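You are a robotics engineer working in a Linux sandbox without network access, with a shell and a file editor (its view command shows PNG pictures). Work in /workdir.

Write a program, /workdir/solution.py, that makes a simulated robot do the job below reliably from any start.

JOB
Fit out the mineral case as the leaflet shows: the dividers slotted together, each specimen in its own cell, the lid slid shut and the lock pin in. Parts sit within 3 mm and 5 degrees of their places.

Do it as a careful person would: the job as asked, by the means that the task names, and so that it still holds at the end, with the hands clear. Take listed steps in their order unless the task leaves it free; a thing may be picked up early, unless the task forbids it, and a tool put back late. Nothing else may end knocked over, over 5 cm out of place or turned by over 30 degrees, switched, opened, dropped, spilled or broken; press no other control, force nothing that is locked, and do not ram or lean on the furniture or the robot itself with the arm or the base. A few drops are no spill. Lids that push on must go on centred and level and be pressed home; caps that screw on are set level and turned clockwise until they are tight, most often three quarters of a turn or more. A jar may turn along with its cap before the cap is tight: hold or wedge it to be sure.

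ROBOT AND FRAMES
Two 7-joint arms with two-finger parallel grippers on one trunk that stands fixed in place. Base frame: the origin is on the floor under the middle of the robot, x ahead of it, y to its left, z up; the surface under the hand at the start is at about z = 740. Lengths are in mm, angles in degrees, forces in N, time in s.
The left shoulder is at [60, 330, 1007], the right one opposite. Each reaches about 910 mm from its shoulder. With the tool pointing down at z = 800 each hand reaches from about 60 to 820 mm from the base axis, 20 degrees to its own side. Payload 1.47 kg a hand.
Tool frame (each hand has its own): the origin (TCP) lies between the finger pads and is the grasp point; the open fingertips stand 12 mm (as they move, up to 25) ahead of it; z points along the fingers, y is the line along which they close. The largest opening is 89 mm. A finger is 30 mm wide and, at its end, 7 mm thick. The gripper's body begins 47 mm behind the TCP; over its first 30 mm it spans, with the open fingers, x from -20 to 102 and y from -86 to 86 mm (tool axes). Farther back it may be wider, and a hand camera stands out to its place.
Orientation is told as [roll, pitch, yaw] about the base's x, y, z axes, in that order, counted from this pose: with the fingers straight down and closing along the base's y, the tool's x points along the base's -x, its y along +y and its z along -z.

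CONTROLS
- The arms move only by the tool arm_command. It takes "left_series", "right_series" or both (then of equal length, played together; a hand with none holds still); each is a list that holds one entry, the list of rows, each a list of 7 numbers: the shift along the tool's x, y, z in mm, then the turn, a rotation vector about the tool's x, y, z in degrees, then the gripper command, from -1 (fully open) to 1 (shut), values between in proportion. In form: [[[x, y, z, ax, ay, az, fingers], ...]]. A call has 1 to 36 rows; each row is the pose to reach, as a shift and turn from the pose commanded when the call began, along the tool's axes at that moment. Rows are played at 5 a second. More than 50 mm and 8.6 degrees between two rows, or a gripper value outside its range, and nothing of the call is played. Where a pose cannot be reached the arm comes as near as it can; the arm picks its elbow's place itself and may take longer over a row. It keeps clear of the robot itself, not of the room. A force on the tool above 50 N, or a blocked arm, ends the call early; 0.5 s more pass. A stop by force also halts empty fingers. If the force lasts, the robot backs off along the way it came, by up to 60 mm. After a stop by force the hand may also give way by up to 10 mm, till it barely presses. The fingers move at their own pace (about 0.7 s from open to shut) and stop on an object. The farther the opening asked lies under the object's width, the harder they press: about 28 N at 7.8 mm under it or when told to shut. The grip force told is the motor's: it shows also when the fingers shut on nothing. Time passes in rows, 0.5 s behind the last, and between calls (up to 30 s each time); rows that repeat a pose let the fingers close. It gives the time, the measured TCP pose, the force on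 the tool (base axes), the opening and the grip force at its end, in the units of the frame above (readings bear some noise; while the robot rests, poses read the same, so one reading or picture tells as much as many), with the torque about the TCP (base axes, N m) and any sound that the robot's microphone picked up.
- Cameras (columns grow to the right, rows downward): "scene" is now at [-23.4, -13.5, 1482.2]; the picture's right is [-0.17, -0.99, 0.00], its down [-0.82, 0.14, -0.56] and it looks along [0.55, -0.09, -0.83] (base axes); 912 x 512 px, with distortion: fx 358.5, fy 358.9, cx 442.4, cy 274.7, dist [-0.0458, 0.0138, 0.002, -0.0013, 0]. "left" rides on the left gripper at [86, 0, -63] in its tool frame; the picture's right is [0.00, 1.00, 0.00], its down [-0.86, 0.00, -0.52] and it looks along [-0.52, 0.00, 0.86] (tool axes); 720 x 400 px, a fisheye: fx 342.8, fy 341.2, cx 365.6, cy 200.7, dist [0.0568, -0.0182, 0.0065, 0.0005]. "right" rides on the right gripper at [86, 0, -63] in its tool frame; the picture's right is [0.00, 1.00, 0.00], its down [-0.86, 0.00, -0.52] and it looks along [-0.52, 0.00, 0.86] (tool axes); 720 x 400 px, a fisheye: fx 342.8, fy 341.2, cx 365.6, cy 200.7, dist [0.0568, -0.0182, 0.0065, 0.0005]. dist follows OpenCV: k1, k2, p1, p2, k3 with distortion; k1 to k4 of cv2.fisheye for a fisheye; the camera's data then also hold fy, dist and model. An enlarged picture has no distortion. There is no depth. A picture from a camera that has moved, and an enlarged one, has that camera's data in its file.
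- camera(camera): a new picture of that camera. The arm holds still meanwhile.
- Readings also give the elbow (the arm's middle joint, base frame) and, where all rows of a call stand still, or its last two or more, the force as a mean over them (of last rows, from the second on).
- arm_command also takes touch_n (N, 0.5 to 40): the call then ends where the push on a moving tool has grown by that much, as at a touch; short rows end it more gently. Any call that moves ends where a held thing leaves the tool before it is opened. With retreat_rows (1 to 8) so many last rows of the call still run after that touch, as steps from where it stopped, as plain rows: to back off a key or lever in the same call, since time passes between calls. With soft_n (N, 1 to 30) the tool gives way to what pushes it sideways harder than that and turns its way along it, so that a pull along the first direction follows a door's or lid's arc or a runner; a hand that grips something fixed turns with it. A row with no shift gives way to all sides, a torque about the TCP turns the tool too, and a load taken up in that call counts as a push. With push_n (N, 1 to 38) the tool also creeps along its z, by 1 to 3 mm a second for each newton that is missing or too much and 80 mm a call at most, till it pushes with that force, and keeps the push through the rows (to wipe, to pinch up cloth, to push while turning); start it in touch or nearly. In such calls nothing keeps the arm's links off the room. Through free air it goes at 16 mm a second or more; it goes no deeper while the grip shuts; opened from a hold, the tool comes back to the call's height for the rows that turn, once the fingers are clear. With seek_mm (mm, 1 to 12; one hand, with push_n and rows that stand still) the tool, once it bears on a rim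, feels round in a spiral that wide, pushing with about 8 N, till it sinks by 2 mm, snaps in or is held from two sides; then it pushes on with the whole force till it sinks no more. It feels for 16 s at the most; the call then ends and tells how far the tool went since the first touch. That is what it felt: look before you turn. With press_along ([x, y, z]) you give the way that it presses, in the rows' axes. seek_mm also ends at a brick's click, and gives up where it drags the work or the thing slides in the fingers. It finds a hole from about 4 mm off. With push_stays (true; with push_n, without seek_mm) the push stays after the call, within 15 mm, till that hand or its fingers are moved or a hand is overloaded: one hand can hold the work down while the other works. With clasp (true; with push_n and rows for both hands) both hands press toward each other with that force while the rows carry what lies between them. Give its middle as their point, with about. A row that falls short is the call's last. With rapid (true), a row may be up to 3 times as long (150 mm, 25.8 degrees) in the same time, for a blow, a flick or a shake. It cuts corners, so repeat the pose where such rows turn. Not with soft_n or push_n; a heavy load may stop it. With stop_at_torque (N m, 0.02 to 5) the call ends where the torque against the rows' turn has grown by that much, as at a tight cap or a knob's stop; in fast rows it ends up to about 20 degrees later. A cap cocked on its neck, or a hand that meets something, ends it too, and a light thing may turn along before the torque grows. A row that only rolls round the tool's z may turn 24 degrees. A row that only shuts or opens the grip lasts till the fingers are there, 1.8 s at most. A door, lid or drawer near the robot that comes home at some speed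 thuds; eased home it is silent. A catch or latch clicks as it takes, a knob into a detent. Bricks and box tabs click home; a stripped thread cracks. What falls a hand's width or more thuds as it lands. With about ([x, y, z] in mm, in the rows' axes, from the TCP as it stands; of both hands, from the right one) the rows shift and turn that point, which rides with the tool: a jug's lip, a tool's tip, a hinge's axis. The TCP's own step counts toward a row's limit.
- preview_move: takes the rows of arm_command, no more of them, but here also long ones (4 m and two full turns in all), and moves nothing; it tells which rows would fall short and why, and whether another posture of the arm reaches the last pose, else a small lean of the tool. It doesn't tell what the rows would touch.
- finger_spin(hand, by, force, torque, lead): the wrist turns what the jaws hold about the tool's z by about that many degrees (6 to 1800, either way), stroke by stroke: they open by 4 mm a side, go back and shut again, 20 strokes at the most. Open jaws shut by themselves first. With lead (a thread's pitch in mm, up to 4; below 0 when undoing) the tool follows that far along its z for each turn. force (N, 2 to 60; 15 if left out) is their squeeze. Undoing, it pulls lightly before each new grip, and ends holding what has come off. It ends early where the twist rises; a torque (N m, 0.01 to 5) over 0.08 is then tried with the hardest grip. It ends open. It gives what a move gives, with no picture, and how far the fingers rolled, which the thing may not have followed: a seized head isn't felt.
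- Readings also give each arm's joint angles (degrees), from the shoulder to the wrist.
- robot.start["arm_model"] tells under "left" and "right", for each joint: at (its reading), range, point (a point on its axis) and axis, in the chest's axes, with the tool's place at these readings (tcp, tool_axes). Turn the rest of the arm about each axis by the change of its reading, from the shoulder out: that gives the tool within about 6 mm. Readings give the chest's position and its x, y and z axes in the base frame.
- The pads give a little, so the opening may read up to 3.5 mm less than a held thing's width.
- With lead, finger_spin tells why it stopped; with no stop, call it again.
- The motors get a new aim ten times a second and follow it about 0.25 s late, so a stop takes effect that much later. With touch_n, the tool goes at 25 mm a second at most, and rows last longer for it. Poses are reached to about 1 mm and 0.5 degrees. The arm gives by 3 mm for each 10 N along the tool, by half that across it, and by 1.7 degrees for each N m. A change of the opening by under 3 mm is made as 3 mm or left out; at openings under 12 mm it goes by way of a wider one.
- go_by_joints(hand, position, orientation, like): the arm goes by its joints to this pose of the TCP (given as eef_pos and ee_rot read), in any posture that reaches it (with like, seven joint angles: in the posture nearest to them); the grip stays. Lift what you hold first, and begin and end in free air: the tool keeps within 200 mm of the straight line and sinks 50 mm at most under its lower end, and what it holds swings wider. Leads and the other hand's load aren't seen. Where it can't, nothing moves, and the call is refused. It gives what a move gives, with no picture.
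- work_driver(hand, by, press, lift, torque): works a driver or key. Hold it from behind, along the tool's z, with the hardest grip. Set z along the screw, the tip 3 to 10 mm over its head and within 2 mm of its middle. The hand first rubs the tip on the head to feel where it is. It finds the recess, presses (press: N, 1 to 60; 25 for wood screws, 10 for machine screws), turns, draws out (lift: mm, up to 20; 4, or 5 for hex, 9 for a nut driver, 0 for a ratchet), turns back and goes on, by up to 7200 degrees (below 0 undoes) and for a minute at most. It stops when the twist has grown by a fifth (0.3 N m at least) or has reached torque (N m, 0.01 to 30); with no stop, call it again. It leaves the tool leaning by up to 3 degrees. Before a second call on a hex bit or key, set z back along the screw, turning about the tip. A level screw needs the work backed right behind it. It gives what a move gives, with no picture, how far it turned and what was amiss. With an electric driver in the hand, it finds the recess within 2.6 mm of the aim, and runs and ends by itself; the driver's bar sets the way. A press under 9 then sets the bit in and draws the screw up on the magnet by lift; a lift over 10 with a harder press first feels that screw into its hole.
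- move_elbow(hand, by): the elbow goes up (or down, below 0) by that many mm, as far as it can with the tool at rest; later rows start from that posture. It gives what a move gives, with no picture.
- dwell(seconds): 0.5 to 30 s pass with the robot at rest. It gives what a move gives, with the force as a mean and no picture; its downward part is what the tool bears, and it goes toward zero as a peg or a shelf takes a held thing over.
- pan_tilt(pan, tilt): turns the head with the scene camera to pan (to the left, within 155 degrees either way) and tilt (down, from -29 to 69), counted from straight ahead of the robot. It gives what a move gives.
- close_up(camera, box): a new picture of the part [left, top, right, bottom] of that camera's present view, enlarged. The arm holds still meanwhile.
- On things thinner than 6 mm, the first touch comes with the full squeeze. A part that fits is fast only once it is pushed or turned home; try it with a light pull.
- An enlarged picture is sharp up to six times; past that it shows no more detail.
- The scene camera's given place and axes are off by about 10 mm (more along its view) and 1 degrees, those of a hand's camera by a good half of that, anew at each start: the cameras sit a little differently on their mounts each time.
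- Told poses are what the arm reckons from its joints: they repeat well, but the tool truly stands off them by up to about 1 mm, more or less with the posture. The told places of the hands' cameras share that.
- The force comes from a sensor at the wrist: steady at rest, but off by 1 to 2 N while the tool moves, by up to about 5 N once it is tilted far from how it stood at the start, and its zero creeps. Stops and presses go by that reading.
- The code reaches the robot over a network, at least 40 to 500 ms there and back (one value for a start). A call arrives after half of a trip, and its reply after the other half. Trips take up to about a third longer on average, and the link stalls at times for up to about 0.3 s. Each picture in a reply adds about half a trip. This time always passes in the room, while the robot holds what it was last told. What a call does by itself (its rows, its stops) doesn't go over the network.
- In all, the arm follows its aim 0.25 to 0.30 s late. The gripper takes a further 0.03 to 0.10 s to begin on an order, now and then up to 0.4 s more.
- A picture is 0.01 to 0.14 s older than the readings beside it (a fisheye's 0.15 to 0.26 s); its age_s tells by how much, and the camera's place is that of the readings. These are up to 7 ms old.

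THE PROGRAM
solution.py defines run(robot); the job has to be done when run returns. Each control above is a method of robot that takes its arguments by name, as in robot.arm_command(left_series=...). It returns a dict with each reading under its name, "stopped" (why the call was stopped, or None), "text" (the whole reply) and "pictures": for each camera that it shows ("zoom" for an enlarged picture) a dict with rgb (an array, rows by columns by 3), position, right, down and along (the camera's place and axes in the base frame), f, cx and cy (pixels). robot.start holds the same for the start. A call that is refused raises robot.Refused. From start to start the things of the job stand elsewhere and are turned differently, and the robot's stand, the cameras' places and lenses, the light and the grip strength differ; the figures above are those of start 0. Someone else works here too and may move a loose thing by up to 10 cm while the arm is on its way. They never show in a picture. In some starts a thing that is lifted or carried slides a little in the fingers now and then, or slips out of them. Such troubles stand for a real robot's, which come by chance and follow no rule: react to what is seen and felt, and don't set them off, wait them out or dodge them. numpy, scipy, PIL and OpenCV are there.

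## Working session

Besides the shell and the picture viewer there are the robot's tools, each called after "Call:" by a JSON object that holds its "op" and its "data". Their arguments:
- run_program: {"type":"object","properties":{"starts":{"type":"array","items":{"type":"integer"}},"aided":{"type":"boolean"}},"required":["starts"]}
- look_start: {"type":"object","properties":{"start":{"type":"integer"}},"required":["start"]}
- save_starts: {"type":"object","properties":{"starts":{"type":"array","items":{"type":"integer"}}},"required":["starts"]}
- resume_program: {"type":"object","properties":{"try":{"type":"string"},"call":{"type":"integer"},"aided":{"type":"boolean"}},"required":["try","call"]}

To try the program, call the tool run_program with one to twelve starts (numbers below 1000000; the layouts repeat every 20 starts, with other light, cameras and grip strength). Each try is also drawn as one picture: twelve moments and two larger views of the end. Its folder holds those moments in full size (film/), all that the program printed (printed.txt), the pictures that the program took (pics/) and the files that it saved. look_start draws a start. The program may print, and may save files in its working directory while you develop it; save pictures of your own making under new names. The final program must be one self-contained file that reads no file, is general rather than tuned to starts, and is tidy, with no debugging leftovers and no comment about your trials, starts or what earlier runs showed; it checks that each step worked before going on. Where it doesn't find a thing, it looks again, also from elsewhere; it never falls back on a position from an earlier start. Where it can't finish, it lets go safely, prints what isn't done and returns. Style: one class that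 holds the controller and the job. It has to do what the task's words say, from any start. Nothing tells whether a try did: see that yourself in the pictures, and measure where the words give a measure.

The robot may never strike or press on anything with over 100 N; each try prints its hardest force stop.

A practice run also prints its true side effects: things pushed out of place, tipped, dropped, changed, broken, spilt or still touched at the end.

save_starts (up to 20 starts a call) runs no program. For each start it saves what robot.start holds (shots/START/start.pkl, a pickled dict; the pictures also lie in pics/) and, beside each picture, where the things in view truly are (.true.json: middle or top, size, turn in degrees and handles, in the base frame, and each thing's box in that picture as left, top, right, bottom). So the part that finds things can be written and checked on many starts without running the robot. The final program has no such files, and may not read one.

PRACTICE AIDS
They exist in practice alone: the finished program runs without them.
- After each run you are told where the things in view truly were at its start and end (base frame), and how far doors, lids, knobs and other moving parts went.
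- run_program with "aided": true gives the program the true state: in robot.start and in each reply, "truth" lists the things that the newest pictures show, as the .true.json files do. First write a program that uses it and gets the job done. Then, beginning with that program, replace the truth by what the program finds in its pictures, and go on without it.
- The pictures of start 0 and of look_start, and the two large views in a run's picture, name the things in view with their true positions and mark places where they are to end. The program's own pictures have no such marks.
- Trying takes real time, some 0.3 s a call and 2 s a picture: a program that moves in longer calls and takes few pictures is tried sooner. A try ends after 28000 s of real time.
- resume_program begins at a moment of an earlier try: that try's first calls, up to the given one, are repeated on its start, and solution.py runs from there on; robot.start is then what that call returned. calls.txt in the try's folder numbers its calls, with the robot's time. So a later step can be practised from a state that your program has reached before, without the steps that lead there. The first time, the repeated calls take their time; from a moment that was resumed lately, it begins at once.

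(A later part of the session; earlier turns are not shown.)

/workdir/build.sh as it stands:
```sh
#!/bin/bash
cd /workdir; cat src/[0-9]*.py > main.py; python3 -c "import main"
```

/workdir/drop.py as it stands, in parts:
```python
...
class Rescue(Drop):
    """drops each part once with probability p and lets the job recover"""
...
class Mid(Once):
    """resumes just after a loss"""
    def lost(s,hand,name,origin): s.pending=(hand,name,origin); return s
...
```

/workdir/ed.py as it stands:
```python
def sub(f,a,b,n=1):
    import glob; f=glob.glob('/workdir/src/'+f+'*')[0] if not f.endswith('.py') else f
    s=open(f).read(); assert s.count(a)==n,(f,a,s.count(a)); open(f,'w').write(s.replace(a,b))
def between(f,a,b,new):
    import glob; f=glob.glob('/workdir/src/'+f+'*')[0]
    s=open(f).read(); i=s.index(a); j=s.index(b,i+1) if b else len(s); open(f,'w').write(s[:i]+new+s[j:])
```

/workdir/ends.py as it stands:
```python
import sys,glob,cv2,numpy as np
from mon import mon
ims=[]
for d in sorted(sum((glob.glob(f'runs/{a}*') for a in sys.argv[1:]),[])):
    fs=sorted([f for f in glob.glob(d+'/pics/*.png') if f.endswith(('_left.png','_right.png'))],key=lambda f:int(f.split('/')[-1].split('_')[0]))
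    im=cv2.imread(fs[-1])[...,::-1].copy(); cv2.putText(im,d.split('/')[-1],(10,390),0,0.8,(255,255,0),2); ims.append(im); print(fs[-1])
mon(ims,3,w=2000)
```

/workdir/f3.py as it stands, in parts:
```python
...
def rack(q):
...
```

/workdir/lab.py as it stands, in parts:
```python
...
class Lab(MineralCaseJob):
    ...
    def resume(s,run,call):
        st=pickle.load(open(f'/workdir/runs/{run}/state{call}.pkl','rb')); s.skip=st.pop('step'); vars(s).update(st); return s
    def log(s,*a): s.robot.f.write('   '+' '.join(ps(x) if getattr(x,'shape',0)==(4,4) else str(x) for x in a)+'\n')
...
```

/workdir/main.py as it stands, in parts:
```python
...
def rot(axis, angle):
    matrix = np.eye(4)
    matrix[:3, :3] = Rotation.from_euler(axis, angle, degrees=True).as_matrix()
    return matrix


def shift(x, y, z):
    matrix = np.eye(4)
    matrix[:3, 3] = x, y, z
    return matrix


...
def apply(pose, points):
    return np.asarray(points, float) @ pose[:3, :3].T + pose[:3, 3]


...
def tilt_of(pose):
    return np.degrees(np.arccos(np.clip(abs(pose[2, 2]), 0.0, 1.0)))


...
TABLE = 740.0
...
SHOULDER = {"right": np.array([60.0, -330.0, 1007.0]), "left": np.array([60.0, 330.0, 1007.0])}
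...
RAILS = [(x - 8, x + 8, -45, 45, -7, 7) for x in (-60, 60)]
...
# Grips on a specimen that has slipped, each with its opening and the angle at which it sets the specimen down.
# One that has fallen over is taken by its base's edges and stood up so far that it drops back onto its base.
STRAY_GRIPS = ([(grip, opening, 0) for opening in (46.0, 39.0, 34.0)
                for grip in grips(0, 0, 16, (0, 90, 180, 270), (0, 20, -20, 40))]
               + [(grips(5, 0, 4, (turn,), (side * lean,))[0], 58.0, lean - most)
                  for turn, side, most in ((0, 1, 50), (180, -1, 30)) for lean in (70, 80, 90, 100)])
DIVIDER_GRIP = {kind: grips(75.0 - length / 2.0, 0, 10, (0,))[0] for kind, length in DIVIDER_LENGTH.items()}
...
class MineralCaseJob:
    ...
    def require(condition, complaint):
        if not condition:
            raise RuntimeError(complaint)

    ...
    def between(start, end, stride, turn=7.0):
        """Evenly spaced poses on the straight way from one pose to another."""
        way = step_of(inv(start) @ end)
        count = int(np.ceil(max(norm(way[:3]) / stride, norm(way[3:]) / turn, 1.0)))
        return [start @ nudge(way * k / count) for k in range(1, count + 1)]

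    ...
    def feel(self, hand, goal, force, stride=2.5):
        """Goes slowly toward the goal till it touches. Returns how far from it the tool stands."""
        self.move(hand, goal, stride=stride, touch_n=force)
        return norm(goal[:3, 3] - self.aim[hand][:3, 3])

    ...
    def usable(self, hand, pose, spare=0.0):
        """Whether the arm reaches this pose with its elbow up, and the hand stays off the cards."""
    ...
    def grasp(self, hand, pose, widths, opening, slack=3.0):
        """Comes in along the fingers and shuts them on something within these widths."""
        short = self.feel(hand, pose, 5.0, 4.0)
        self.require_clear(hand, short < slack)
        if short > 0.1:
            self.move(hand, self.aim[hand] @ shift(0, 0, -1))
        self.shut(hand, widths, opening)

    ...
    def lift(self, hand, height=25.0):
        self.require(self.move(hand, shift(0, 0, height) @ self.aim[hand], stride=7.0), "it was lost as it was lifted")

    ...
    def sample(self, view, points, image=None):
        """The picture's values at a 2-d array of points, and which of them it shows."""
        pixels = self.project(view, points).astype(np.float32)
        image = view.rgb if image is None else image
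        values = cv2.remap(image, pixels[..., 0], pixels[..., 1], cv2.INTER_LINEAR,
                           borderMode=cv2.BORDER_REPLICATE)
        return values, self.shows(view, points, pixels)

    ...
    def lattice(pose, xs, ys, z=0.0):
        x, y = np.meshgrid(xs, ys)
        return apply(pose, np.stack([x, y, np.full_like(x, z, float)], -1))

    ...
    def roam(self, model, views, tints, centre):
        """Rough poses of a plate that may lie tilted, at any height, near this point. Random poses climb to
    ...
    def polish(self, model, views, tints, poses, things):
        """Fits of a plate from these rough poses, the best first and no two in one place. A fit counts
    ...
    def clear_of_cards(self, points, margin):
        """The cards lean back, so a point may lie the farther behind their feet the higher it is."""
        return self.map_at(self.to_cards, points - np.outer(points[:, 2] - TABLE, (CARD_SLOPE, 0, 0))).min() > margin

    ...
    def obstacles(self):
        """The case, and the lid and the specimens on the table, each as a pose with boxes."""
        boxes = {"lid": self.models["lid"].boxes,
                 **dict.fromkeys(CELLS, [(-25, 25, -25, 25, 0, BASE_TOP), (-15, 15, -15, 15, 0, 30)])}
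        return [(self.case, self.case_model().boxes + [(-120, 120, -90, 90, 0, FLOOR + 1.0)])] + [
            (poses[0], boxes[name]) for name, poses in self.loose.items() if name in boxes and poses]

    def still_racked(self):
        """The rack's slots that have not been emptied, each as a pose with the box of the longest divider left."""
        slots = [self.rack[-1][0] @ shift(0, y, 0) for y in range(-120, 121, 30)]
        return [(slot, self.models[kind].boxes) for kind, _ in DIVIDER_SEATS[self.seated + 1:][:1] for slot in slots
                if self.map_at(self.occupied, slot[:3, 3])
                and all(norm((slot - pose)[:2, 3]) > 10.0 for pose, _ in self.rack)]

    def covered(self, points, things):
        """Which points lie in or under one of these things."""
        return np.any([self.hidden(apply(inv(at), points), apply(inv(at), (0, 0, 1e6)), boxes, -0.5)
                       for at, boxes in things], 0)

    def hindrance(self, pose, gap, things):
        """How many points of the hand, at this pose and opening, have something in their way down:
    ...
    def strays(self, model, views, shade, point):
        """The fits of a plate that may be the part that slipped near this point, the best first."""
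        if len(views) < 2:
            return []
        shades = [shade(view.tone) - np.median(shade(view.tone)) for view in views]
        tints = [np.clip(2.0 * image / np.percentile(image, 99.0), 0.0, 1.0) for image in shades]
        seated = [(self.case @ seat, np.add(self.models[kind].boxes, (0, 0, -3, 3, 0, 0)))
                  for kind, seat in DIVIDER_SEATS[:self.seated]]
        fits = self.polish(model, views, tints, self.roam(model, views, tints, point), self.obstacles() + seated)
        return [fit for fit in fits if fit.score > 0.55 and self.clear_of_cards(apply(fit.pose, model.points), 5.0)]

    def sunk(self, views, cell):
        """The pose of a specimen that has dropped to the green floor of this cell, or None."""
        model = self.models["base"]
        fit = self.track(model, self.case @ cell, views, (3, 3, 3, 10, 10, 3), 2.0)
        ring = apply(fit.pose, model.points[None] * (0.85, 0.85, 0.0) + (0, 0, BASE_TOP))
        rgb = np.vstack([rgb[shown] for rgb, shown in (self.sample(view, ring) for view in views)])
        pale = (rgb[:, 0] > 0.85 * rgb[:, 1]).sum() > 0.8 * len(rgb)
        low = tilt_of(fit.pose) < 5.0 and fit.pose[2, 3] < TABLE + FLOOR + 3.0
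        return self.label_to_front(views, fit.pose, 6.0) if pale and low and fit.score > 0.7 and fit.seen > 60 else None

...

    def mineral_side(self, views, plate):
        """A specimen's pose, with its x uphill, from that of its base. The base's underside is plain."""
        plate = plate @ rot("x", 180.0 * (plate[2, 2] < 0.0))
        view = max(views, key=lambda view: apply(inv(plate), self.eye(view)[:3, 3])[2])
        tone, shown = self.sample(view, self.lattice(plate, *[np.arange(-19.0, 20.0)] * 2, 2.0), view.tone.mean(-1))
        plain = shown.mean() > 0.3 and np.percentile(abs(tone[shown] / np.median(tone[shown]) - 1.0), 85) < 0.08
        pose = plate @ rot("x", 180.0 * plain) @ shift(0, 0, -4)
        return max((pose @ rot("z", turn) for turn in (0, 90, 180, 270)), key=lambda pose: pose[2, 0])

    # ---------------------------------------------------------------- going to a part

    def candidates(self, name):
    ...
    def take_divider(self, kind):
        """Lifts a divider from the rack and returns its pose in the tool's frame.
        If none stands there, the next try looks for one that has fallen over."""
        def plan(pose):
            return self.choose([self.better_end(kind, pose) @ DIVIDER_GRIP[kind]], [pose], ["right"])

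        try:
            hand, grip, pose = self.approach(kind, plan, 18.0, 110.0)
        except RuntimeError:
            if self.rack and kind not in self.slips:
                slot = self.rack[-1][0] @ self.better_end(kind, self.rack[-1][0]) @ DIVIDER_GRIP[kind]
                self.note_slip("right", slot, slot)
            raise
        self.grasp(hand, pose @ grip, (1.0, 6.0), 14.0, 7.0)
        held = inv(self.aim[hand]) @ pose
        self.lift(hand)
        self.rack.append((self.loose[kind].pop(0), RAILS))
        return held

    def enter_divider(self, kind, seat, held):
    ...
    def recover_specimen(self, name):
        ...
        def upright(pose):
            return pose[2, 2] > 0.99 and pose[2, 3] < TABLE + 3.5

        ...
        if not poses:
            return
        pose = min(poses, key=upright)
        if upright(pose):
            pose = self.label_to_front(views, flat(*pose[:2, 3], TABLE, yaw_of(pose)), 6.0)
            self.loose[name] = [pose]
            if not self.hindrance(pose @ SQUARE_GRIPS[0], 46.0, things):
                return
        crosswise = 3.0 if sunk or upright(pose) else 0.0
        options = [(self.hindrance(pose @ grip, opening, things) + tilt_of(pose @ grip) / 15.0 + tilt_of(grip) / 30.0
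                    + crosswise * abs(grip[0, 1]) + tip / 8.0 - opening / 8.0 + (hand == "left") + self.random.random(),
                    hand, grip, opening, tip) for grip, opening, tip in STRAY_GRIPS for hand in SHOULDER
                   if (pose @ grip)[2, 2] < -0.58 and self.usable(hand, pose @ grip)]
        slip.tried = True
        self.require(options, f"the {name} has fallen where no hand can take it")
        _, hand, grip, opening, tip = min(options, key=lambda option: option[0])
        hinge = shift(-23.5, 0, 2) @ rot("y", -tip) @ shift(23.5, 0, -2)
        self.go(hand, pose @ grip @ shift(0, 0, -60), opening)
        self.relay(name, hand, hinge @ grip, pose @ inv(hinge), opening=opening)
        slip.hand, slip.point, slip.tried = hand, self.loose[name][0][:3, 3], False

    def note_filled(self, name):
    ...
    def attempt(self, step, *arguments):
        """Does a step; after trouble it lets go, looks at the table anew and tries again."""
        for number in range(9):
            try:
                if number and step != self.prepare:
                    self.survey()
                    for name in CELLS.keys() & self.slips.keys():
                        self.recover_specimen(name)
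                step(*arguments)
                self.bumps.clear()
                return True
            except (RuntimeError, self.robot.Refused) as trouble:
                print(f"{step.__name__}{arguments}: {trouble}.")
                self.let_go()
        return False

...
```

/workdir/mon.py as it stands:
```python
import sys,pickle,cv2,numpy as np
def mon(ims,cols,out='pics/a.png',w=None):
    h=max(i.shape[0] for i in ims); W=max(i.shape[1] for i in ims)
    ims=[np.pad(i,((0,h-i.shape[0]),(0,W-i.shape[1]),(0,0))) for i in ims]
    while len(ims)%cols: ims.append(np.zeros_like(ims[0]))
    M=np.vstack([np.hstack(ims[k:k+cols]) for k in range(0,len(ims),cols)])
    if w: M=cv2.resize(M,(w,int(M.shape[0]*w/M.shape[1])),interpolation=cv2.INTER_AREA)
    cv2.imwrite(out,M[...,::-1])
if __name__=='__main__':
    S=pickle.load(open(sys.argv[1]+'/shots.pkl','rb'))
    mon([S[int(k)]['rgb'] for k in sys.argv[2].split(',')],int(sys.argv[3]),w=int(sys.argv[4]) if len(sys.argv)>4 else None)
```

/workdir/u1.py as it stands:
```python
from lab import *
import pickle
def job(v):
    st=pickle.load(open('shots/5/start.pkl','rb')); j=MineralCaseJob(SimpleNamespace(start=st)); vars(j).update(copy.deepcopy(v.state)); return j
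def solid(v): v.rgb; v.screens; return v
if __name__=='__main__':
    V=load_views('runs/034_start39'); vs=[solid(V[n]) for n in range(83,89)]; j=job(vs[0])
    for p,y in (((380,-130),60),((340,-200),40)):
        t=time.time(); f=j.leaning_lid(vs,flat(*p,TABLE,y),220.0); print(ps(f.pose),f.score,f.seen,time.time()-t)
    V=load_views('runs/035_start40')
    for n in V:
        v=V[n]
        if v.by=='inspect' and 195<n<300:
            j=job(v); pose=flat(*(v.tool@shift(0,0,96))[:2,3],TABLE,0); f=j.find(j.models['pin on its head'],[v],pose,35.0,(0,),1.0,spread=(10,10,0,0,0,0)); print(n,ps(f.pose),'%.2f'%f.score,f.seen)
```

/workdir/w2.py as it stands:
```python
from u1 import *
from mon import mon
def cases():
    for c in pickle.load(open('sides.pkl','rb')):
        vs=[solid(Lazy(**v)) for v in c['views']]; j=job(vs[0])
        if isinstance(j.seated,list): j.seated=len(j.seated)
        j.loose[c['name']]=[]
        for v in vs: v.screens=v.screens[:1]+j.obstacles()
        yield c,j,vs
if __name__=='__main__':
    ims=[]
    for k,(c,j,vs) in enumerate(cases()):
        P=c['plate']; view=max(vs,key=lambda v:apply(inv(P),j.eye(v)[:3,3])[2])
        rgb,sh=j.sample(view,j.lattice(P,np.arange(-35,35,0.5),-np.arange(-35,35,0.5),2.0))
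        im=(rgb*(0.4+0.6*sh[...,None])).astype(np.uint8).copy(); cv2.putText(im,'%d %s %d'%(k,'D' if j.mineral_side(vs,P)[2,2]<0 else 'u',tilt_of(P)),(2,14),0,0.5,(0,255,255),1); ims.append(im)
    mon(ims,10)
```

```bash
cd /workdir && cat > /tmp/e.py <<'EOF'
from ed import *
between('60','''    def mineral_side(''','''        pose = plate @ rot("x", 180.0 * plain)''','''    def mineral_side(self, views, plate):
        """A specimen's pose, with its x uphill, from that of its base. The base's underside shows no edges."""
        plate, changes = plate @ rot("x", 180.0 * (plate[2, 2] < 0.0)), [1.0]
        for view in views:
            eye = apply(inv(plate), self.eye(view)[:3, 3])
            if eye[2] > 0.4 * norm(eye):
                tone, shown = self.sample(view, self.lattice(plate, *[np.arange(-19.0, 20.0)] * 2, 2.0), view.tone)
                change = norm(np.concatenate(np.gradient(np.log(tone), axis=(0, 1)), -1), axis=-1)
                changes.extend(change[ndimage.binary_erosion(shown, iterations=2, border_value=1)])
        plain = np.percentile(changes, 85) < 0.06
''')
sub('00','''# One that has fallen over is taken by its base's edges and stood up so far that it drops back onto its base.''',
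'''# One that has fallen over is taken by its base's edges and stood up so far that it drops back onto its base.
# Where there is no room for that, the last grips at least bring it to where there is.''')
sub('00','for lean in (70, 80, 90, 100)])','for lean in (70, 80, 90, 100, 115, 130)])')
between('80','''        crosswise = 3.0''','''        hinge = shift(-23.5''','''        crosswise = 3.0 if sunk or upright(pose) else 0.0

        def cost(hand, grip, opening, tip):
            awkward = tilt_of(pose @ grip) / 15.0 + (hand == "left") + 2.0 * (not self.usable(hand, pose @ grip, 80.0))
            unsure = tilt_of(grip) / 30.0 + crosswise * abs(grip[0, 1]) + (tip / 20.0) ** 2 - opening / 8.0
            return self.hindrance(pose @ grip, opening, things) + awkward + unsure + self.random.random()

        options = [(hand, grip, opening, tip) for grip, opening, tip in STRAY_GRIPS for hand in SHOULDER
                   if (pose @ grip)[2, 2] < -0.58 and self.usable(hand, pose @ grip)]
        slip.tried = True
        self.require(options, f"the {name} has fallen where no hand can take it")
        hand, grip, opening, tip = min(options, key=lambda option: cost(*option))
''')
sub('80','''        slip.hand, slip.point, slip.tried = hand, self.loose[name][0][:3, 3], False''',
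'''        if self.loose.get(name):
            slip.hand, slip.point, slip.tried = hand, self.loose[name][0][:3, 3], False''')
sub('25','''        short = self.feel(hand, pose, 5.0, 4.0)
''','''        short = self.feel(hand, pose, 5.0, 4.0)
        if short >= slack:
            short = self.feel(hand, pose, 4.0)
''')
sub('80','''        self.lift(hand)
        self.rack.append((self.loose[kind].pop(0), RAILS))
''','''        self.rack.append((self.loose[kind].pop(0), RAILS))
        self.lift(hand)
''')
sub('60','slots = [self.rack[-1][0] @ shift(0, y, 0) for y in range(-120, 121, 30)]','slots = [last @ shift(0, y, 0) for last, _ in self.rack[-1:] for y in range(-120, 121, 30)]')
between('60','''        fits = self.polish(model, views, tints''','''    def sunk(''','''        things = self.obstacles() + seated
        supports = things + self.rack + self.still_racked()

        def credible(fit):
            below = apply(shift(0, 0, -6) @ fit.pose, model.points)
            rests = below[:, 2].min() < TABLE or self.covered(below, supports).any()
            return fit.score > (0.55 if rests else 0.75) and self.clear_of_cards(below, 5.0)

        return list(filter(credible, self.polish(model, views, tints, self.roam(model, views, tints, point), things)))

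''')
sub('80','for number in range(9):','for number in range(12):')
sub('80','except (RuntimeError, self.robot.Refused) as trouble:','except (RuntimeError, ValueError, LookupError, self.robot.Refused) as trouble:')
EOF
PYTHONPATH=. python3 /tmp/e.py; ./build.sh; awk 'length>120' main.py; cat > w4.py <<'EOF'
from w2 import *
print(' '.join('%d%s'%(k,'D' if j.mineral_side(vs,c['plate'])[2,2]<0 else '') for k,(c,j,vs) in enumerate(cases())))
EOF
python3 w4.py; sed -n '358,361p' runs/042_start72/calls.txt | cut -c1-100
cat > solution.py <<'EOF'
import sys; sys.path.insert(0,'/workdir')
from drop import *
def run(robot): Mid(robot,[],1).resume('042_start72',317).lost('right','sulphur',(362.2,-121.9,778.8,176.7)).run()
EOF
```

```text
0 1 2 3 4 5D 6 7 8 9 10 11 12 13 14D 15 16 17 18D 19 20 21 22 23 24 25 26 27D 28D 29D 30D 31 32 33 34 35
358 691.1 s dwell
359 691.2 s close_up
360 693.6 s arm_command
361 695.0 s arm_command
```

```bash
cd /workdir && python3 - <<'EOF'
from ed import *
sub('/workdir/lab.py',"vars(s).update(st); return s","vars(s).update(st); s.seated=len(s.seated) if isinstance(s.seated,list) else s.seated; return s")
EOF
```

```text
(no output)
```

Call:
{"op": "resume_program", "data": {"try": "042_start72", "call": 360}}

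```text
start 72: the program ran to its end; ended at 814 s after 57 calls; force stops 0; side effects: none; picture: runs/043_start72/film.png
truly, at the start (base frame, mm): mineral case middle [542.0, -240.0, 765.0], turned -178.0 degrees; short divider middle [321.0, -477.0, 757.0], turned -88.0 degrees; short divider middle [351.0, -476.0, 757.0], turned -88.0 degrees; short divider middle [381.0, -475.0, 757.0], turned -88.0 degrees; long divider middle [411.0, -474.0, 757.0], turned -88.0 degrees; long divider middle [441.0, -473.0, 757.0], turned -88.0 degrees; pyrite specimen middle [498.0, 58.0, 755.0], turned -71.0 degrees; malachite specimen middle [324.0, 130.0, 755.0], turned 50.0 degrees; quartz specimen middle [423.0, 37.0, 755.0], turned -101.0 degrees; garnet specimen middle [528.0, -100.0, 753.0], turned -8.0 degrees; lapis specimen middle [443.0, 235.0, 754.0], turned -60.0 degrees; calcite specimen middle [604.0, 24.0, 753.0], turned -109.0 degrees; obsidian specimen middle [321.0, 49.0, 755.0], turned 162.0 degrees; sulphur specimen middle [365.0, -119.0, 755.0], turned 178.0 degrees; amethyst specimen middle [457.0, 152.0, 755.0], turned -46.0 degrees; galena specimen middle [581.0, 166.0, 754.0], turned 161.0 degrees
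truly, at the end (base frame, mm): mineral case middle [543.0, -242.0, 765.0], turned -178.0 degrees; short divider middle [493.0, -244.0, 757.0], turned 92.0 degrees; short divider middle [601.0, -240.0, 757.0], turned 92.0 degrees; short divider middle [547.0, -242.0, 757.0], turned 92.0 degrees; long divider middle [546.0, -215.0, 757.0], turned 2.0 degrees; long divider middle [547.0, -269.0, 757.0], turned 2.0 degrees; pyrite specimen middle [628.0, -293.0, 762.0], turned -179.0 degrees; malachite specimen middle [575.0, -295.0, 762.0], turned -178.0 degrees; quartz specimen middle [521.0, -297.0, 762.0], turned -177.0 degrees; garnet specimen middle [467.0, -299.0, 760.0], turned -178.0 degrees; lapis specimen middle [627.0, -239.0, 761.0], turned -179.0 degrees; calcite specimen middle [574.0, -241.0, 760.0], turned -179.0 degrees; obsidian specimen middle [520.0, -243.0, 762.0], turned -177.0 degrees; sulphur specimen middle [466.0, -245.0, 762.0], turned -179.0 degrees; amethyst specimen middle [457.0, 152.0, 755.0], turned -46.0 degrees; galena specimen middle [581.0, 166.0, 754.0], turned 161.0 degrees
place_specimen('sulphur',): lost.
Not done: amethyst, galena, rhodonite, amazonite, the lid, the pin, taking the hands clear
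```

```bash
cd /workdir && W=160 ./lq 043 "ROAM" 18
```

```text
   ROAM [ 402. -170.  740.] 0.91/359 [ 393. -166.  760.] [45.  2. 86.];
   SIDE (395.4 -166.4 762.6 | yaw -5.18 tilt 45.0) DOWN
#26 right=8 -> [336.7, -159.1, 825.2] [-2.6, -34.8, -2.8] F[-0.4, 0.5, -0.6]  gap 57.6  
   relay sulphur right (370.9 -164.1 776.2 | yaw -3.77 tilt 35.1) {'opening': 58.0}
#27 right=15 touch_n=5.0 -> [370.3, -163.7, 776.1] [-2.6, -34.9, -2.9] F[-0.4, 0.5, -0.4]  gap 57.6  
#28 right=3 -> [370.4, -163.7, 776.2] [-2.6, -34.9, -2.8] F[-0.4, 0.5, -0.4]  gap 46.8  
#29 right=4 -> [370.2, -163.8, 801.1] [-2.6, -34.8, -2.9] F[-0.3, 0.3, -0.9]  gap 46.8  
#30 right=18 -> [438.2, -95.4, 812.6] [-0.3, 50.3, -32.7] F[0.4, -0.1, 1.9]  gap 46.8  
#31 right=10 touch_n=4.0 -> [413.1, -80.0, 789.1] [-0.3, 50.2, -32.6] F[0.2, 0.0, 1.9]  gap 46.8  
#32 right=4 touch_n=3.0 -> [407.9, -77.1, 782.7] [-0.5, 50.3, -32.7] F[-0.4, 0.0, 3.0] T[-0.11, -0.13, 0.01] gap 46.8  
#33 right=3 -> [408.3, -77.2, 782.3] [-0.5, 50.3, -32.7] F[0.2, -0.2, 2.1] T[-0.09, -0.21, -0.02] gap 58.0  
#34 right=5 -> [447.1, -101.9, 820.0] [-0.5, 50.2, -32.9] F[0.0, 0.1, 1.9]  gap 58.0  
#35 right=9 -> [405.4, -72.2, 841.9] [-0.4, 0.0, -32.7] F[-0.3, 0.4, 0.3]  gap 46.0  
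#37 close_up right
   find inspect (402.4 -73.9 740.4 | yaw -31.82 tilt 0.0) moved [-2.8 -0.5  0.4  0.   0.   0.8] score 1.00/129
#38 right=25 -> [402.8, -75.5, 842.6] [0.0, -0.2, 148.4] F[-0.3, 0.3, 0.4]  gap 46.0  
#40 close_up right
   find inspect (401.1 -73.1 740.2 | yaw 148.20 tilt 0.0) moved [ 1.5 -0.1 -0.2  0.   0.   0. ] score 0.88/130
```

```bash
cd /workdir && cat > solution.py <<'EOF'
import sys; sys.path.insert(0,'/workdir')
from drop import *
def run(robot): Rescue(robot,{'seat_divider':0.2,'place_specimen':0.6,'slide_lid':0.6,'lock_lid':0.7}).run()
EOF
df -h /workdir | tail -1; du -sh runs
```

```text
/dev/vda        252G   11G   72G  13% /
7.6G	runs
```

Call:
{"op": "run_program", "data": {"starts": [23,100,102,106,109,110,116,119]}}

```text
start 23: the program ran to its end; ended at 1567 s after 744 calls; force stops 0; side effects: none; picture: runs/044_start23/film.png
truly, at the start (base frame, mm): mineral case middle [434.0, -239.0, 765.0], turned -85.0 degrees; short divider middle [286.0, -504.0, 757.0], turned -94.0 degrees; short divider middle [315.0, -506.0, 757.0], turned -94.0 degrees; short divider middle [345.0, -508.0, 757.0], turned -94.0 degrees; long divider middle [375.0, -510.0, 757.0], turned -94.0 degrees; long divider middle [405.0, -512.0, 757.0], turned -94.0 degrees; pyrite specimen middle [467.0, 301.0, 755.0], turned -165.0 degrees; malachite specimen middle [263.0, 127.0, 755.0], turned 16.0 degrees; quartz specimen middle [550.0, 30.0, 755.0], turned -98.0 degrees; garnet specimen middle [586.0, -355.0, 753.0], turned -75.0 degrees; lapis specimen middle [270.0, -162.0, 754.0], turned 93.0 degrees; calcite specimen middle [440.0, 2.0, 753.0], turned -67.0 degrees; obsidian specimen middle [357.0, 105.0, 755.0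], turned -49.0 degrees; sulphur specimen middle [334.0, -50.0, 755.0], turned -81.0 degrees; amethyst specimen middle [264.0, 43.0, 755.0], turned -28.0 degrees; galena specimen middle [538.0, 211.0, 754.0], turned 28.0 degrees
truly, at the end (base frame, mm): mineral case middle [434.0, -239.0, 765.0], turned -86.0 degrees; short divider middle [438.0, -289.0, 757.0], turned 4.0 degrees; short divider middle [431.0, -182.0, 757.0], turned 4.0 degrees; short divider middle [434.0, -235.0, 757.0], turned 4.0 degrees; long divider middle [462.0, -234.0, 757.0], turned 94.0 degrees; long divider middle [407.0, -238.0, 757.0], turned 94.0 degrees; pyrite specimen middle [482.0, -151.0, 762.0], turned -87.0 degrees; malachite specimen middle [486.0, -206.0, 762.0], turned -86.0 degrees; quartz specimen middle [490.0, -259.0, 762.0], turned -86.0 degrees; garnet specimen middle [493.0, -313.0, 760.0], turned -86.0 degrees; lapis specimen middle [422.0, -156.0, 771.0], turned -86.0 degrees; calcite specimen middle [440.0, 2.0, 753.0], turned -67.0 degrees; obsidian specimen middle [357.0, 105.0, 755.0], turned -49.0 degrees; sulphur specimen middle [334.0, -50.0, 755.0], turned -81.0 degrees; amethyst specimen middle [264.0, 43.0, 755.0], turned -28.0 degrees; galena specimen middle [538.0, 211.0, 754.0], turned 28.0 degrees
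place_specimen('pyrite',): it was lost on the way.
place_specimen('quartz',): it was lost on the way.
place_specimen('lapis',): it was lost on the way.
place_specimen('lapis',): the fingers met something on their way down.
place_specimen('lapis',): it is nowhere to be seen within reach.
place_specimen('lapis',): the fingers met something on their way down.
place_specimen('lapis',): it is nowhere to be seen within reach.
place_specimen('lapis',): the fingers met something on their way down.
place_specimen('lapis',): it is nowhere to be seen within reach.
place_specimen('lapis',): the fingers met something on their way down.
place_specimen('lapis',): it is nowhere to be seen within reach.
place_specimen('lapis',): the fingers met something on their way down.
place_specimen('lapis',): it is nowhere to be seen within reach.
place_specimen('lapis',): the fingers met something on their way down.
Not done: lapis, calcite, obsidian, sulphur, amethyst, galena, rhodonite, amazonite, the lid, the pin

start 100: the program ran to its end; ended at 1759 s after 844 calls; force stops 0; side effects: none; picture: runs/044_start100/film.png
truly, at the start (base frame, mm): mineral case middle [447.0, -127.0, 765.0], turned 6.0 degrees; short divider middle [332.0, -410.0, 757.0], turned -82.0 degrees; short divider middle [361.0, -406.0, 757.0], turned -82.0 degrees; short divider middle [391.0, -402.0, 757.0], turned -82.0 degrees; long divider middle [421.0, -398.0, 757.0], turned -82.0 degrees; long divider middle [451.0, -394.0, 757.0], turned -82.0 degrees; pyrite specimen middle [649.0, 204.0, 755.0], turned -4.0 degrees; malachite specimen middle [559.0, 361.0, 755.0], turned -85.0 degrees; quartz specimen middle [573.0, 261.0, 755.0], turned -38.0 degrees; garnet specimen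 middle [442.0, 343.0, 753.0], turned 145.0 degrees; lapis specimen middle [406.0, 166.0, 754.0], turned 2.0 degrees; calcite specimen middle [593.0, 66.0, 753.0], turned -76.0 degrees; obsidian specimen middle [356.0, 285.0, 755.0], turned 60.0 degrees; sulphur specimen middle [661.0, -119.0, 755.0], turned 163.0 degrees; amethyst specimen middle [481.0, 216.0, 755.0], turned -150.0 degrees; galena specimen middle [395.0, 81.0, 754.0], turned -110.0 degrees
truly, at the end (base frame, mm): mineral case middle [489.0, 116.0, 765.0], turned -65.0 degrees; short divider middle [510.0, 70.0, 757.0], turned 25.0 degrees; short divider middle [487.0, 119.0, 757.0], turned 25.0 degrees; short divider middle [465.0, 168.0, 757.0], turned 25.0 degrees; long divider middle [511.0, 130.0, 757.0], turned -65.0 degrees; long divider middle [462.0, 108.0, 757.0], turned -65.0 degrees; pyrite specimen middle [502.0, 214.0, 762.0], turned -66.0 degrees; malachite specimen middle [525.0, 165.0, 762.0], turned -65.0 degrees; quartz specimen middle [548.0, 116.0, 762.0], turned -65.0 degrees; garnet specimen middle [570.0, 67.0, 760.0], turned -65.0 degrees; lapis specimen middle [453.0, 192.0, 761.0], turned -66.0 degrees; calcite specimen middle [476.0, 143.0, 760.0], turned -65.0 degrees; obsidian specimen middle [499.0, 93.0, 762.0], turned -65.0 degrees; sulphur specimen middle [521.0, 44.0, 762.0], turned -65.0 degrees; amethyst specimen middle [404.0, 171.0, 762.0], turned -65.0 degrees; galena specimen middle [426.0, 120.0, 761.0], turned -66.0 degrees
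place_specimen('pyrite',): it was lost on the way.
place_specimen('garnet',): it was lost on the way.
place_specimen('lapis',): it was lost on the way.
place_specimen('obsidian',): it was lost on the way.
place_specimen('amethyst',): it was lost on the way.
place_specimen('rhodonite',): it was lost on the way.
place_specimen('amazonite',): it was lost on the way.
slide_lid(): it was lost on the way.
lock_lid(): it was lost on the way.
The case is fitted out and locked.

start 102: the program ran to its end; ended at 1290 s after 669 calls; force stops 0; side effects: none; picture: runs/044_start102/film.png
truly, at the start (base frame, mm): mineral case middle [574.0, -147.0, 765.0], turned -8.0 degrees; short divider middle [438.0, -431.0, 757.0], turned -88.0 degrees; short divider middle [468.0, -430.0, 757.0], turned -88.0 degrees; short divider middle [498.0, -429.0, 757.0], turned -88.0 degrees; long divider middle [528.0, -428.0, 757.0], turned -88.0 degrees; long divider middle [558.0, -427.0, 757.0], turned -88.0 degrees; pyrite specimen middle [599.0, 356.0, 755.0], turned 179.0 degrees; malachite specimen middle [592.0, 83.0, 755.0], turned -162.0 degrees; quartz specimen middle [638.0, 5.0, 755.0], turned -91.0 degrees; garnet specimen middle [423.0, 360.0, 753.0], turned 27.0 degrees; lapis specimen middle [611.0, 233.0, 754.0], turned -24.0 degrees; calcite specimen middle [635.0, 162.0, 753.0], turned -89.0 degrees; obsidian specimen middle [739.0, 335.0, 755.0], turned -160.0 degrees; sulphur specimen middle [691.0, 69.0, 755.0], turned -179.0 degrees; amethyst specimen middle [494.0, 126.0, 755.0], turned 95.0 degrees; galena specimen middle [509.0, 367.0, 754.0], turned 151.0 degrees
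truly, at the end (base frame, mm): mineral case middle [574.0, -145.0, 765.0], turned -8.0 degrees; short divider middle [625.0, -153.0, 757.0], turned 82.0 degrees; short divider middle [517.0, -137.0, 757.0], turned 82.0 degrees; short divider middle [571.0, -145.0, 757.0], turned 82.0 degrees; long divider middle [567.0, -171.0, 757.0], turned -8.0 degrees; long divider middle [575.0, -118.0, 757.0], turned -8.0 degrees; pyrite specimen middle [500.0, -80.0, 762.0], turned -9.0 degrees; malachite specimen middle [553.0, -88.0, 762.0], turned -8.0 degrees; quartz specimen middle [598.0, -102.0, 762.0], turned -70.0 degrees; garnet specimen middle [423.0, 360.0, 753.0], turned 27.0 degrees; lapis specimen middle [611.0, 233.0, 754.0], turned -24.0 degrees; calcite specimen middle [635.0, 162.0, 753.0], turned -89.0 degrees; obsidian specimen middle [739.0, 335.0, 755.0], turned -160.0 degrees; sulphur specimen middle [691.0, 69.0, 755.0], turned -179.0 degrees; amethyst specimen middle [494.0, 126.0, 755.0], turned 95.0 degrees; galena specimen middle [509.0, 367.0, 754.0], turned 151.0 degrees
place_specimen('malachite',): it was lost on the way.
place_specimen('quartz',): it was lost on the way.
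place_specimen('quartz',): the fingers met something on their way down.
place_specimen('quartz',): it is nowhere to be seen within reach.
place_specimen('quartz',): the fingers met something on their way down.
place_specimen('quartz',): it is nowhere to be seen within reach.
place_specimen('quartz',): the fingers met something on their way down.
place_specimen('quartz',): it is nowhere to be seen within reach.
place_specimen('quartz',): the fingers met something on their way down.
place_specimen('quartz',): it is nowhere to be seen within reach.
place_specimen('quartz',): the fingers met something on their way down.
place_specimen('quartz',): it is nowhere to be seen within reach.
place_specimen('quartz',): the fingers met something on their way down.
Not done: quartz, garnet, lapis, calcite, obsidian, sulphur, amethyst, galena, rhodonite, amazonite, the lid, the pin

start 106: the program ran to its end; ended at 1804 s after 779 calls; force stops 0; side effects: none; picture: runs/044_start106/film.png
truly, at the start (base frame, mm): mineral case middle [503.0, -223.0, 765.0], turned -90.0 degrees; short divider middle [314.0, -504.0, 757.0], turned -85.0 degrees; short divider middle [344.0, -501.0, 757.0], turned -85.0 degrees; short divider middle [374.0, -498.0, 757.0], turned -85.0 degrees; long divider middle [403.0, -496.0, 757.0], turned -85.0 degrees; long divider middle [433.0, -493.0, 757.0], turned -85.0 degrees; pyrite specimen middle [501.0, 235.0, 755.0], turned -89.0 degrees; malachite specimen middle [377.0, 268.0, 755.0], turned -37.0 degrees; quartz specimen middle [451.0, 122.0, 755.0], turned -41.0 degrees; garnet specimen middle [435.0, -14.0, 753.0], turned -14.0 degrees; lapis specimen middle [336.0, -199.0, 754.0], turned -166.0 degrees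; calcite specimen middle [519.0, 13.0, 753.0], turned -86.0 degrees; obsidian specimen middle [353.0, 109.0, 755.0], turned 149.0 degrees; sulphur specimen middle [347.0, -127.0, 755.0], turned 179.0 degrees; amethyst specimen middle [616.0, -38.0, 755.0], turned -28.0 degrees; galena specimen middle [588.0, 164.0, 754.0], turned -114.0 degrees
truly, at the end (base frame, mm): mineral case middle [503.0, -223.0, 765.0], turned -90.0 degrees; short divider middle [503.0, -274.0, 757.0], turned 0.0 degrees; short divider middle [503.0, -220.0, 757.0], turned 0.0 degrees; short divider middle [503.0, -166.0, 757.0], turned 0.0 degrees; long divider middle [476.0, -220.0, 757.0], turned 89.0 degrees; long divider middle [530.0, -220.0, 757.0], turned 90.0 degrees; pyrite specimen middle [556.0, -144.0, 772.0], turned -90.0 degrees; malachite specimen middle [377.0, 268.0, 755.0], turned -37.0 degrees; quartz specimen middle [451.0, 122.0, 755.0], turned -41.0 degrees; garnet specimen middle [435.0, -14.0, 753.0], turned -14.0 degrees; lapis specimen middle [336.0, -199.0, 754.0], turned -166.0 degrees; calcite specimen middle [519.0, 13.0, 753.0], turned -86.0 degrees; obsidian specimen middle [353.0, 109.0, 755.0], turned 149.0 degrees; sulphur specimen middle [347.0, -127.0, 755.0], turned 179.0 degrees; amethyst specimen middle [616.0, -38.0, 755.0], turned -28.0 degrees; galena specimen middle [588.0, 164.0, 754.0], turned -114.0 degrees
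seat_divider(0,): it was lost on the way.
seat_divider(2,): it was lost on the way.
place_specimen('pyrite',): it was lost on the way.
place_specimen('pyrite',): the fingers met something on their way down.
place_specimen('pyrite',): it is nowhere to be seen within reach.
place_specimen('pyrite',): the fingers met something on their way down.
place_specimen('pyrite',): it is nowhere to be seen within reach.
place_specimen('pyrite',): the fingers met something on their way down.
place_specimen('pyrite',): it is nowhere to be seen within reach.
place_specimen('pyrite',): the fingers met something on their way down.
place_specimen('pyrite',): it is nowhere to be seen within reach.
place_specimen('pyrite',): the fingers met something on their way down.
place_specimen('pyrite',): it is nowhere to be seen within reach.
place_specimen('pyrite',): the fingers met something on their way down.
Not done: pyrite, malachite, quartz, garnet, lapis, calcite, obsidian, sulphur, amethyst, galena, rhodonite, amazonite, the lid, the pin

start 109: the program ran to its end; ended at 2107 s after 1051 calls; force stops 0; side effects: none; picture: runs/044_start109/film.png
truly, at the start (base frame, mm): mineral case middle [469.0, -219.0, 765.0], turned -90.0 degrees; short divider middle [264.0, -481.0, 757.0], turned -91.0 degrees; short divider middle [294.0, -481.0, 757.0], turned -91.0 degrees; short divider middle [324.0, -482.0, 757.0], turned -91.0 degrees; long divider middle [354.0, -483.0, 757.0], turned -91.0 degrees; long divider middle [384.0, -483.0, 757.0], turned -91.0 degrees; pyrite specimen middle [313.0, -40.0, 755.0], turned 166.0 degrees; malachite specimen middle [619.0, 146.0, 755.0], turned -45.0 degrees; quartz specimen middle [278.0, 44.0, 755.0], turned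 107.0 degrees; garnet specimen middle [313.0, -181.0, 753.0], turned -137.0 degrees; lapis specimen middle [277.0, -296.0, 754.0], turned -73.0 degrees; calcite specimen middle [534.0, 96.0, 753.0], turned -57.0 degrees; obsidian specimen middle [421.0, -46.0, 755.0], turned 57.0 degrees; sulphur specimen middle [545.0, 315.0, 755.0], turned -4.0 degrees; amethyst specimen middle [629.0, 275.0, 755.0], turned 56.0 degrees; galena specimen middle [609.0, -140.0, 754.0], turned -175.0 degrees
truly, at the end (base frame, mm): mineral case middle [469.0, -219.0, 765.0], turned -89.0 degrees; short divider middle [470.0, -270.0, 757.0], turned 1.0 degrees; short divider middle [469.0, -162.0, 757.0], turned 1.0 degrees; short divider middle [469.0, -216.0, 757.0], turned 1.0 degrees; long divider middle [442.0, -217.0, 757.0], turned 90.0 degrees; long divider middle [496.0, -215.0, 757.0], turned 91.0 degrees; pyrite specimen middle [521.0, -135.0, 762.0], turned -90.0 degrees; malachite specimen middle [523.0, -188.0, 762.0], turned -89.0 degrees; quartz specimen middle [523.0, -242.0, 762.0], turned -89.0 degrees; garnet specimen middle [525.0, -297.0, 760.0], turned -89.0 degrees; lapis specimen middle [469.0, -136.0, 761.0], turned -89.0 degrees; calcite specimen middle [468.0, -189.0, 760.0], turned -90.0 degrees; obsidian specimen middle [421.0, -145.0, 765.0], turned -33.0 degrees; sulphur specimen middle [545.0, 315.0, 755.0], turned -4.0 degrees; amethyst specimen middle [629.0, 275.0, 755.0], turned 56.0 degrees; galena specimen middle [609.0, -140.0, 754.0], turned -175.0 degrees
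place_specimen('malachite',): it was lost on the way.
place_specimen('quartz',): it was lost on the way.
place_specimen('garnet',): it was lost on the way.
place_specimen('garnet',): the fingers met something on their way down.
place_specimen('garnet',): it is nowhere to be seen within reach.
place_specimen('garnet',): the fingers met something on their way down.
place_specimen('garnet',): it is nowhere to be seen within reach.
place_specimen('lapis',): it was lost on the way.
place_specimen('calcite',): it was lost on the way.
place_specimen('obsidian',): it was lost on the way.
place_specimen('obsidian',): the fingers met something on their way down.
place_specimen('obsidian',): it is nowhere to be seen within reach.
place_specimen('obsidian',): the fingers met something on their way down.
place_specimen('obsidian',): it is nowhere to be seen within reach.
place_specimen('obsidian',): the fingers met something on their way down.
place_specimen('obsidian',): it is nowhere to be seen within reach.
place_specimen('obsidian',): the fingers missed it.
place_specimen('obsidian',): it is nowhere to be seen within reach.
place_specimen('obsidian',): the fingers met something on their way down.
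place_specimen('obsidian',): it is nowhere to be seen within reach.
place_specimen('obsidian',): the fingers met something on their way down.
Not done: obsidian, sulphur, amethyst, galena, rhodonite, amazonite, the lid, the pin

start 110: the program ran to its end; ended at 2706 s after 1164 calls; force stops 0; side effects: none; picture: runs/044_start110/film.png
truly, at the start (base frame, mm): mineral case middle [697.0, -207.0, 765.0], turned 112.0 degrees; short divider middle [448.0, -505.0, 757.0], turned -104.0 degrees; short divider middle [477.0, -512.0, 757.0], turned -104.0 degrees; short divider middle [506.0, -519.0, 757.0], turned -104.0 degrees; long divider middle [535.0, -526.0, 757.0], turned -104.0 degrees; long divider middle [564.0, -534.0, 757.0], turned -104.0 degrees; pyrite specimen middle [509.0, 291.0, 755.0], turned -67.0 degrees; malachite specimen middle [741.0, 134.0, 755.0], turned 60.0 degrees; quartz specimen middle [412.0, 208.0, 755.0], turned 59.0 degrees; garnet specimen middle [426.0, -224.0, 753.0], turned -74.0 degrees; lapis specimen middle [499.0, 17.0, 754.0], turned -40.0 degrees; calcite specimen middle [727.0, 33.0, 753.0], turned -101.0 degrees; obsidian specimen middle [540.0, 124.0, 755.0], turned -93.0 degrees; sulphur specimen middle [702.0, 252.0, 755.0], turned -23.0 degrees; amethyst specimen middle [669.0, 159.0, 755.0], turned 87.0 degrees; galena specimen middle [518.0, -169.0, 754.0], turned 91.0 degrees
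truly, at the end (base frame, mm): mineral case middle [661.0, -208.0, 765.0], turned 111.0 degrees; short divider middle [643.0, -161.0, 757.0], turned 21.0 degrees; short divider middle [682.0, -262.0, 757.0], turned 21.0 degrees; short divider middle [663.0, -211.0, 757.0], turned -158.0 degrees; long divider middle [688.0, -201.0, 757.0], turned -69.0 degrees; long divider middle [638.0, -221.0, 757.0], turned -69.0 degrees; pyrite specimen middle [643.0, -305.0, 762.0], turned 111.0 degrees; malachite specimen middle [623.0, -256.0, 762.0], turned 112.0 degrees; quartz specimen middle [603.0, -206.0, 762.0], turned 112.0 degrees; garnet specimen middle [583.0, -154.0, 760.0], turned 111.0 degrees; lapis specimen middle [693.0, -286.0, 761.0], turned 110.0 degrees; calcite specimen middle [673.0, -235.0, 760.0], turned 111.0 degrees; obsidian specimen middle [653.0, -185.0, 762.0], turned 111.0 degrees; sulphur specimen middle [633.0, -135.0, 762.0], turned 110.0 degrees; amethyst specimen middle [743.0, -265.0, 762.0], turned 111.0 degrees; galena specimen middle [723.0, -218.0, 761.0], turned 112.0 degrees
seat_divider(1,): it was lost on the way.
seat_divider(2,): it was lost on the way.
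seat_divider(3,): it was lost as it was lifted.
place_specimen('malachite',): it was lost on the way.
place_specimen('quartz',): it was lost on the way.
place_specimen('quartz',): it was lost on the way.
place_specimen('garnet',): it was lost on the way.
place_specimen('lapis',): it does not go into its cell.
place_specimen('calcite',): it was lost on the way.
place_specimen('obsidian',): it was lost on the way.
place_specimen('amethyst',): it was lost on the way.
place_specimen('galena',): it was lost on the way.
place_specimen('rhodonite',): it was lost on the way.
place_specimen('amazonite',): it was lost on the way.
slide_lid(): the lid does not run in its grooves.
slide_lid(): it was lost on the way.
lock_lid(): it was lost on the way.
The case is fitted out and locked.

start 116: the program ran to its end; ended at 2403 s after 1149 calls; force stops 0; side effects: none; picture: runs/044_start116/film.png
truly, at the start (base frame, mm): mineral case middle [544.0, -114.0, 765.0], turned -179.0 degrees; short divider middle [429.0, -333.0, 757.0], turned -91.0 degrees; short divider middle [459.0, -334.0, 757.0], turned -91.0 degrees; short divider middle [489.0, -334.0, 757.0], turned -91.0 degrees; long divider middle [519.0, -335.0, 757.0], turned -91.0 degrees; long divider middle [549.0, -335.0, 757.0], turned -91.0 degrees; pyrite specimen middle [455.0, 482.0, 755.0], turned -43.0 degrees; malachite specimen middle [725.0, -35.0, 755.0], turned -27.0 degrees; quartz specimen middle [661.0, 374.0, 755.0], turned 156.0 degrees; garnet specimen middle [741.0, 375.0, 753.0], turned -128.0 degrees; lapis specimen middle [484.0, 392.0, 754.0], turned -37.0 degrees; calcite specimen middle [712.0, 197.0, 753.0], turned -62.0 degrees; obsidian specimen middle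 [636.0, 133.0, 755.0], turned -180.0 degrees; sulphur specimen middle [509.0, 164.0, 755.0], turned -46.0 degrees; amethyst specimen middle [746.0, 462.0, 755.0], turned -44.0 degrees; galena specimen middle [469.0, 292.0, 754.0], turned -140.0 degrees
truly, at the end (base frame, mm): mineral case middle [545.0, -117.0, 765.0], turned -180.0 degrees; short divider middle [494.0, -118.0, 757.0], turned 90.0 degrees; short divider middle [602.0, -118.0, 757.0], turned 90.0 degrees; short divider middle [548.0, -117.0, 757.0], turned 90.0 degrees; long divider middle [548.0, -145.0, 757.0], turned 0.0 degrees; long divider middle [548.0, -90.0, 757.0], turned 0.0 degrees; pyrite specimen middle [630.0, -170.0, 762.0], turned 180.0 degrees; malachite specimen middle [575.0, -170.0, 762.0], turned -180.0 degrees; quartz specimen middle [521.0, -172.0, 762.0], turned -179.0 degrees; garnet specimen middle [467.0, -171.0, 760.0], turned -180.0 degrees; lapis specimen middle [630.0, -116.0, 761.0], turned -180.0 degrees; calcite specimen middle [575.0, -117.0, 760.0], turned -180.0 degrees; obsidian specimen middle [521.0, -118.0, 762.0], turned -180.0 degrees; sulphur specimen middle [467.0, -118.0, 762.0], turned 180.0 degrees; amethyst specimen middle [630.0, -70.0, 772.0], turned -180.0 degrees; galena specimen middle [469.0, 292.0, 754.0], turned -140.0 degrees
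seat_divider(1,): it was lost on the way.
seat_divider(4,): it was lost on the way.
place_specimen('quartz',): it was lost on the way.
place_specimen('garnet',): it was lost on the way.
place_specimen('lapis',): it was lost on the way.
place_specimen('calcite',): it was lost on the way.
place_specimen('sulphur',): it was lost on the way.
place_specimen('amethyst',): it was lost on the way.
place_specimen('amethyst',): the fingers met something on their way down.
place_specimen('amethyst',): it is nowhere to be seen within reach.
place_specimen('amethyst',): the fingers met something on their way down.
place_specimen('amethyst',): it is nowhere to be seen within reach.
place_specimen('amethyst',): the fingers met something on their way down.
place_specimen('amethyst',): it is nowhere to be seen within reach.
place_specimen('amethyst',): the fingers met something on their way down.
place_specimen('amethyst',): it is nowhere to be seen within reach.
place_specimen('amethyst',): the fingers met something on their way down.
place_specimen('amethyst',): it is nowhere to be seen within reach.
place_specimen('amethyst',): the fingers met something on their way down.
Not done: amethyst, galena, rhodonite, amazonite, the lid, the pin

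start 119: the program ran to its end; ended at 2428 s after 1224 calls; force stops 0; side effects: none; picture: runs/044_start119/film.png
truly, at the start (base frame, mm): mineral case middle [364.0, -158.0, 765.0], turned -179.0 degrees; short divider middle [292.0, -377.0, 757.0], turned -92.0 degrees; short divider middle [321.0, -378.0, 757.0], turned -92.0 degrees; short divider middle [351.0, -379.0, 757.0], turned -92.0 degrees; long divider middle [381.0, -380.0, 757.0], turned -92.0 degrees; long divider middle [411.0, -381.0, 757.0], turned -92.0 degrees; pyrite specimen middle [465.0, 319.0, 755.0], turned -101.0 degrees; malachite specimen middle [442.0, 232.0, 755.0], turned 40.0 degrees; quartz specimen middle [320.0, 224.0, 755.0], turned -126.0 degrees; garnet specimen middle [518.0, -2.0, 753.0], turned -108.0 degrees; lapis specimen middle [615.0, -9.0, 754.0], turned 78.0 degrees; calcite specimen middle [420.0, 48.0, 753.0], turned -114.0 degrees; obsidian specimen middle [371.0, 415.0, 755.0], turned 64.0 degrees; sulphur specimen middle [345.0, 133.0, 755.0], turned 107.0 degrees; amethyst specimen middle [570.0, 342.0, 755.0], turned -147.0 degrees; galena specimen middle [336.0, 18.0, 754.0], turned 51.0 degrees
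truly, at the end (base frame, mm): mineral case middle [365.0, -161.0, 765.0], turned -179.0 degrees; short divider middle [314.0, -161.0, 757.0], turned 91.0 degrees; short divider middle [423.0, -160.0, 757.0], turned 91.0 degrees; short divider middle [369.0, -161.0, 757.0], turned 91.0 degrees; long divider middle [368.0, -134.0, 757.0], turned 1.0 degrees; long divider middle [369.0, -188.0, 757.0], turned 1.0 degrees; pyrite specimen middle [450.0, -213.0, 762.0], turned 180.0 degrees; malachite specimen middle [397.0, -214.0, 762.0], turned -179.0 degrees; quartz specimen middle [342.0, -214.0, 762.0], turned -179.0 degrees; garnet specimen middle [289.0, -215.0, 760.0], turned -179.0 degrees; lapis specimen middle [449.0, -159.0, 761.0], turned -179.0 degrees; calcite specimen middle [396.0, -160.0, 760.0], turned -180.0 degrees; obsidian specimen middle [342.0, -160.0, 762.0], turned -180.0 degrees; sulphur specimen middle [287.0, -161.0, 762.0], turned -180.0 degrees; amethyst specimen middle [449.0, -105.0, 762.0], turned -179.0 degrees; galena specimen middle [412.0, -114.0, 775.0], turned -115.0 degrees
seat_divider(2,): it was lost on the way.
place_specimen('pyrite',): it was lost on the way.
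place_specimen('pyrite',): the fingers met something on their way down.
place_specimen('pyrite',): it is nowhere to be seen within reach.
place_specimen('malachite',): it was lost on the way.
place_specimen('quartz',): it was lost on the way.
place_specimen('lapis',): it was lost on the way.
place_specimen('calcite',): it was lost on the way.
place_specimen('sulphur',): it was lost on the way.
place_specimen('amethyst',): it was lost on the way.
place_specimen('galena',): it was lost on the way.
place_specimen('galena',): the fingers met something on their way down.
place_specimen('galena',): it is nowhere to be seen within reach.
place_specimen('galena',): the fingers met something on their way down.
place_specimen('galena',): it is nowhere to be seen within reach.
place_specimen('galena',): the fingers met something on their way down.
place_specimen('galena',): it is nowhere to be seen within reach.
place_specimen('galena',): the fingers met something on their way down.
place_specimen('galena',): it is nowhere to be seen within reach.
place_specimen('galena',): the fingers met something on their way down.
place_specimen('galena',): it is nowhere to be seen within reach.
place_specimen('galena',): the fingers met something on their way down.
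Not done: galena, rhodonite, amazonite, the lid, the pin
```

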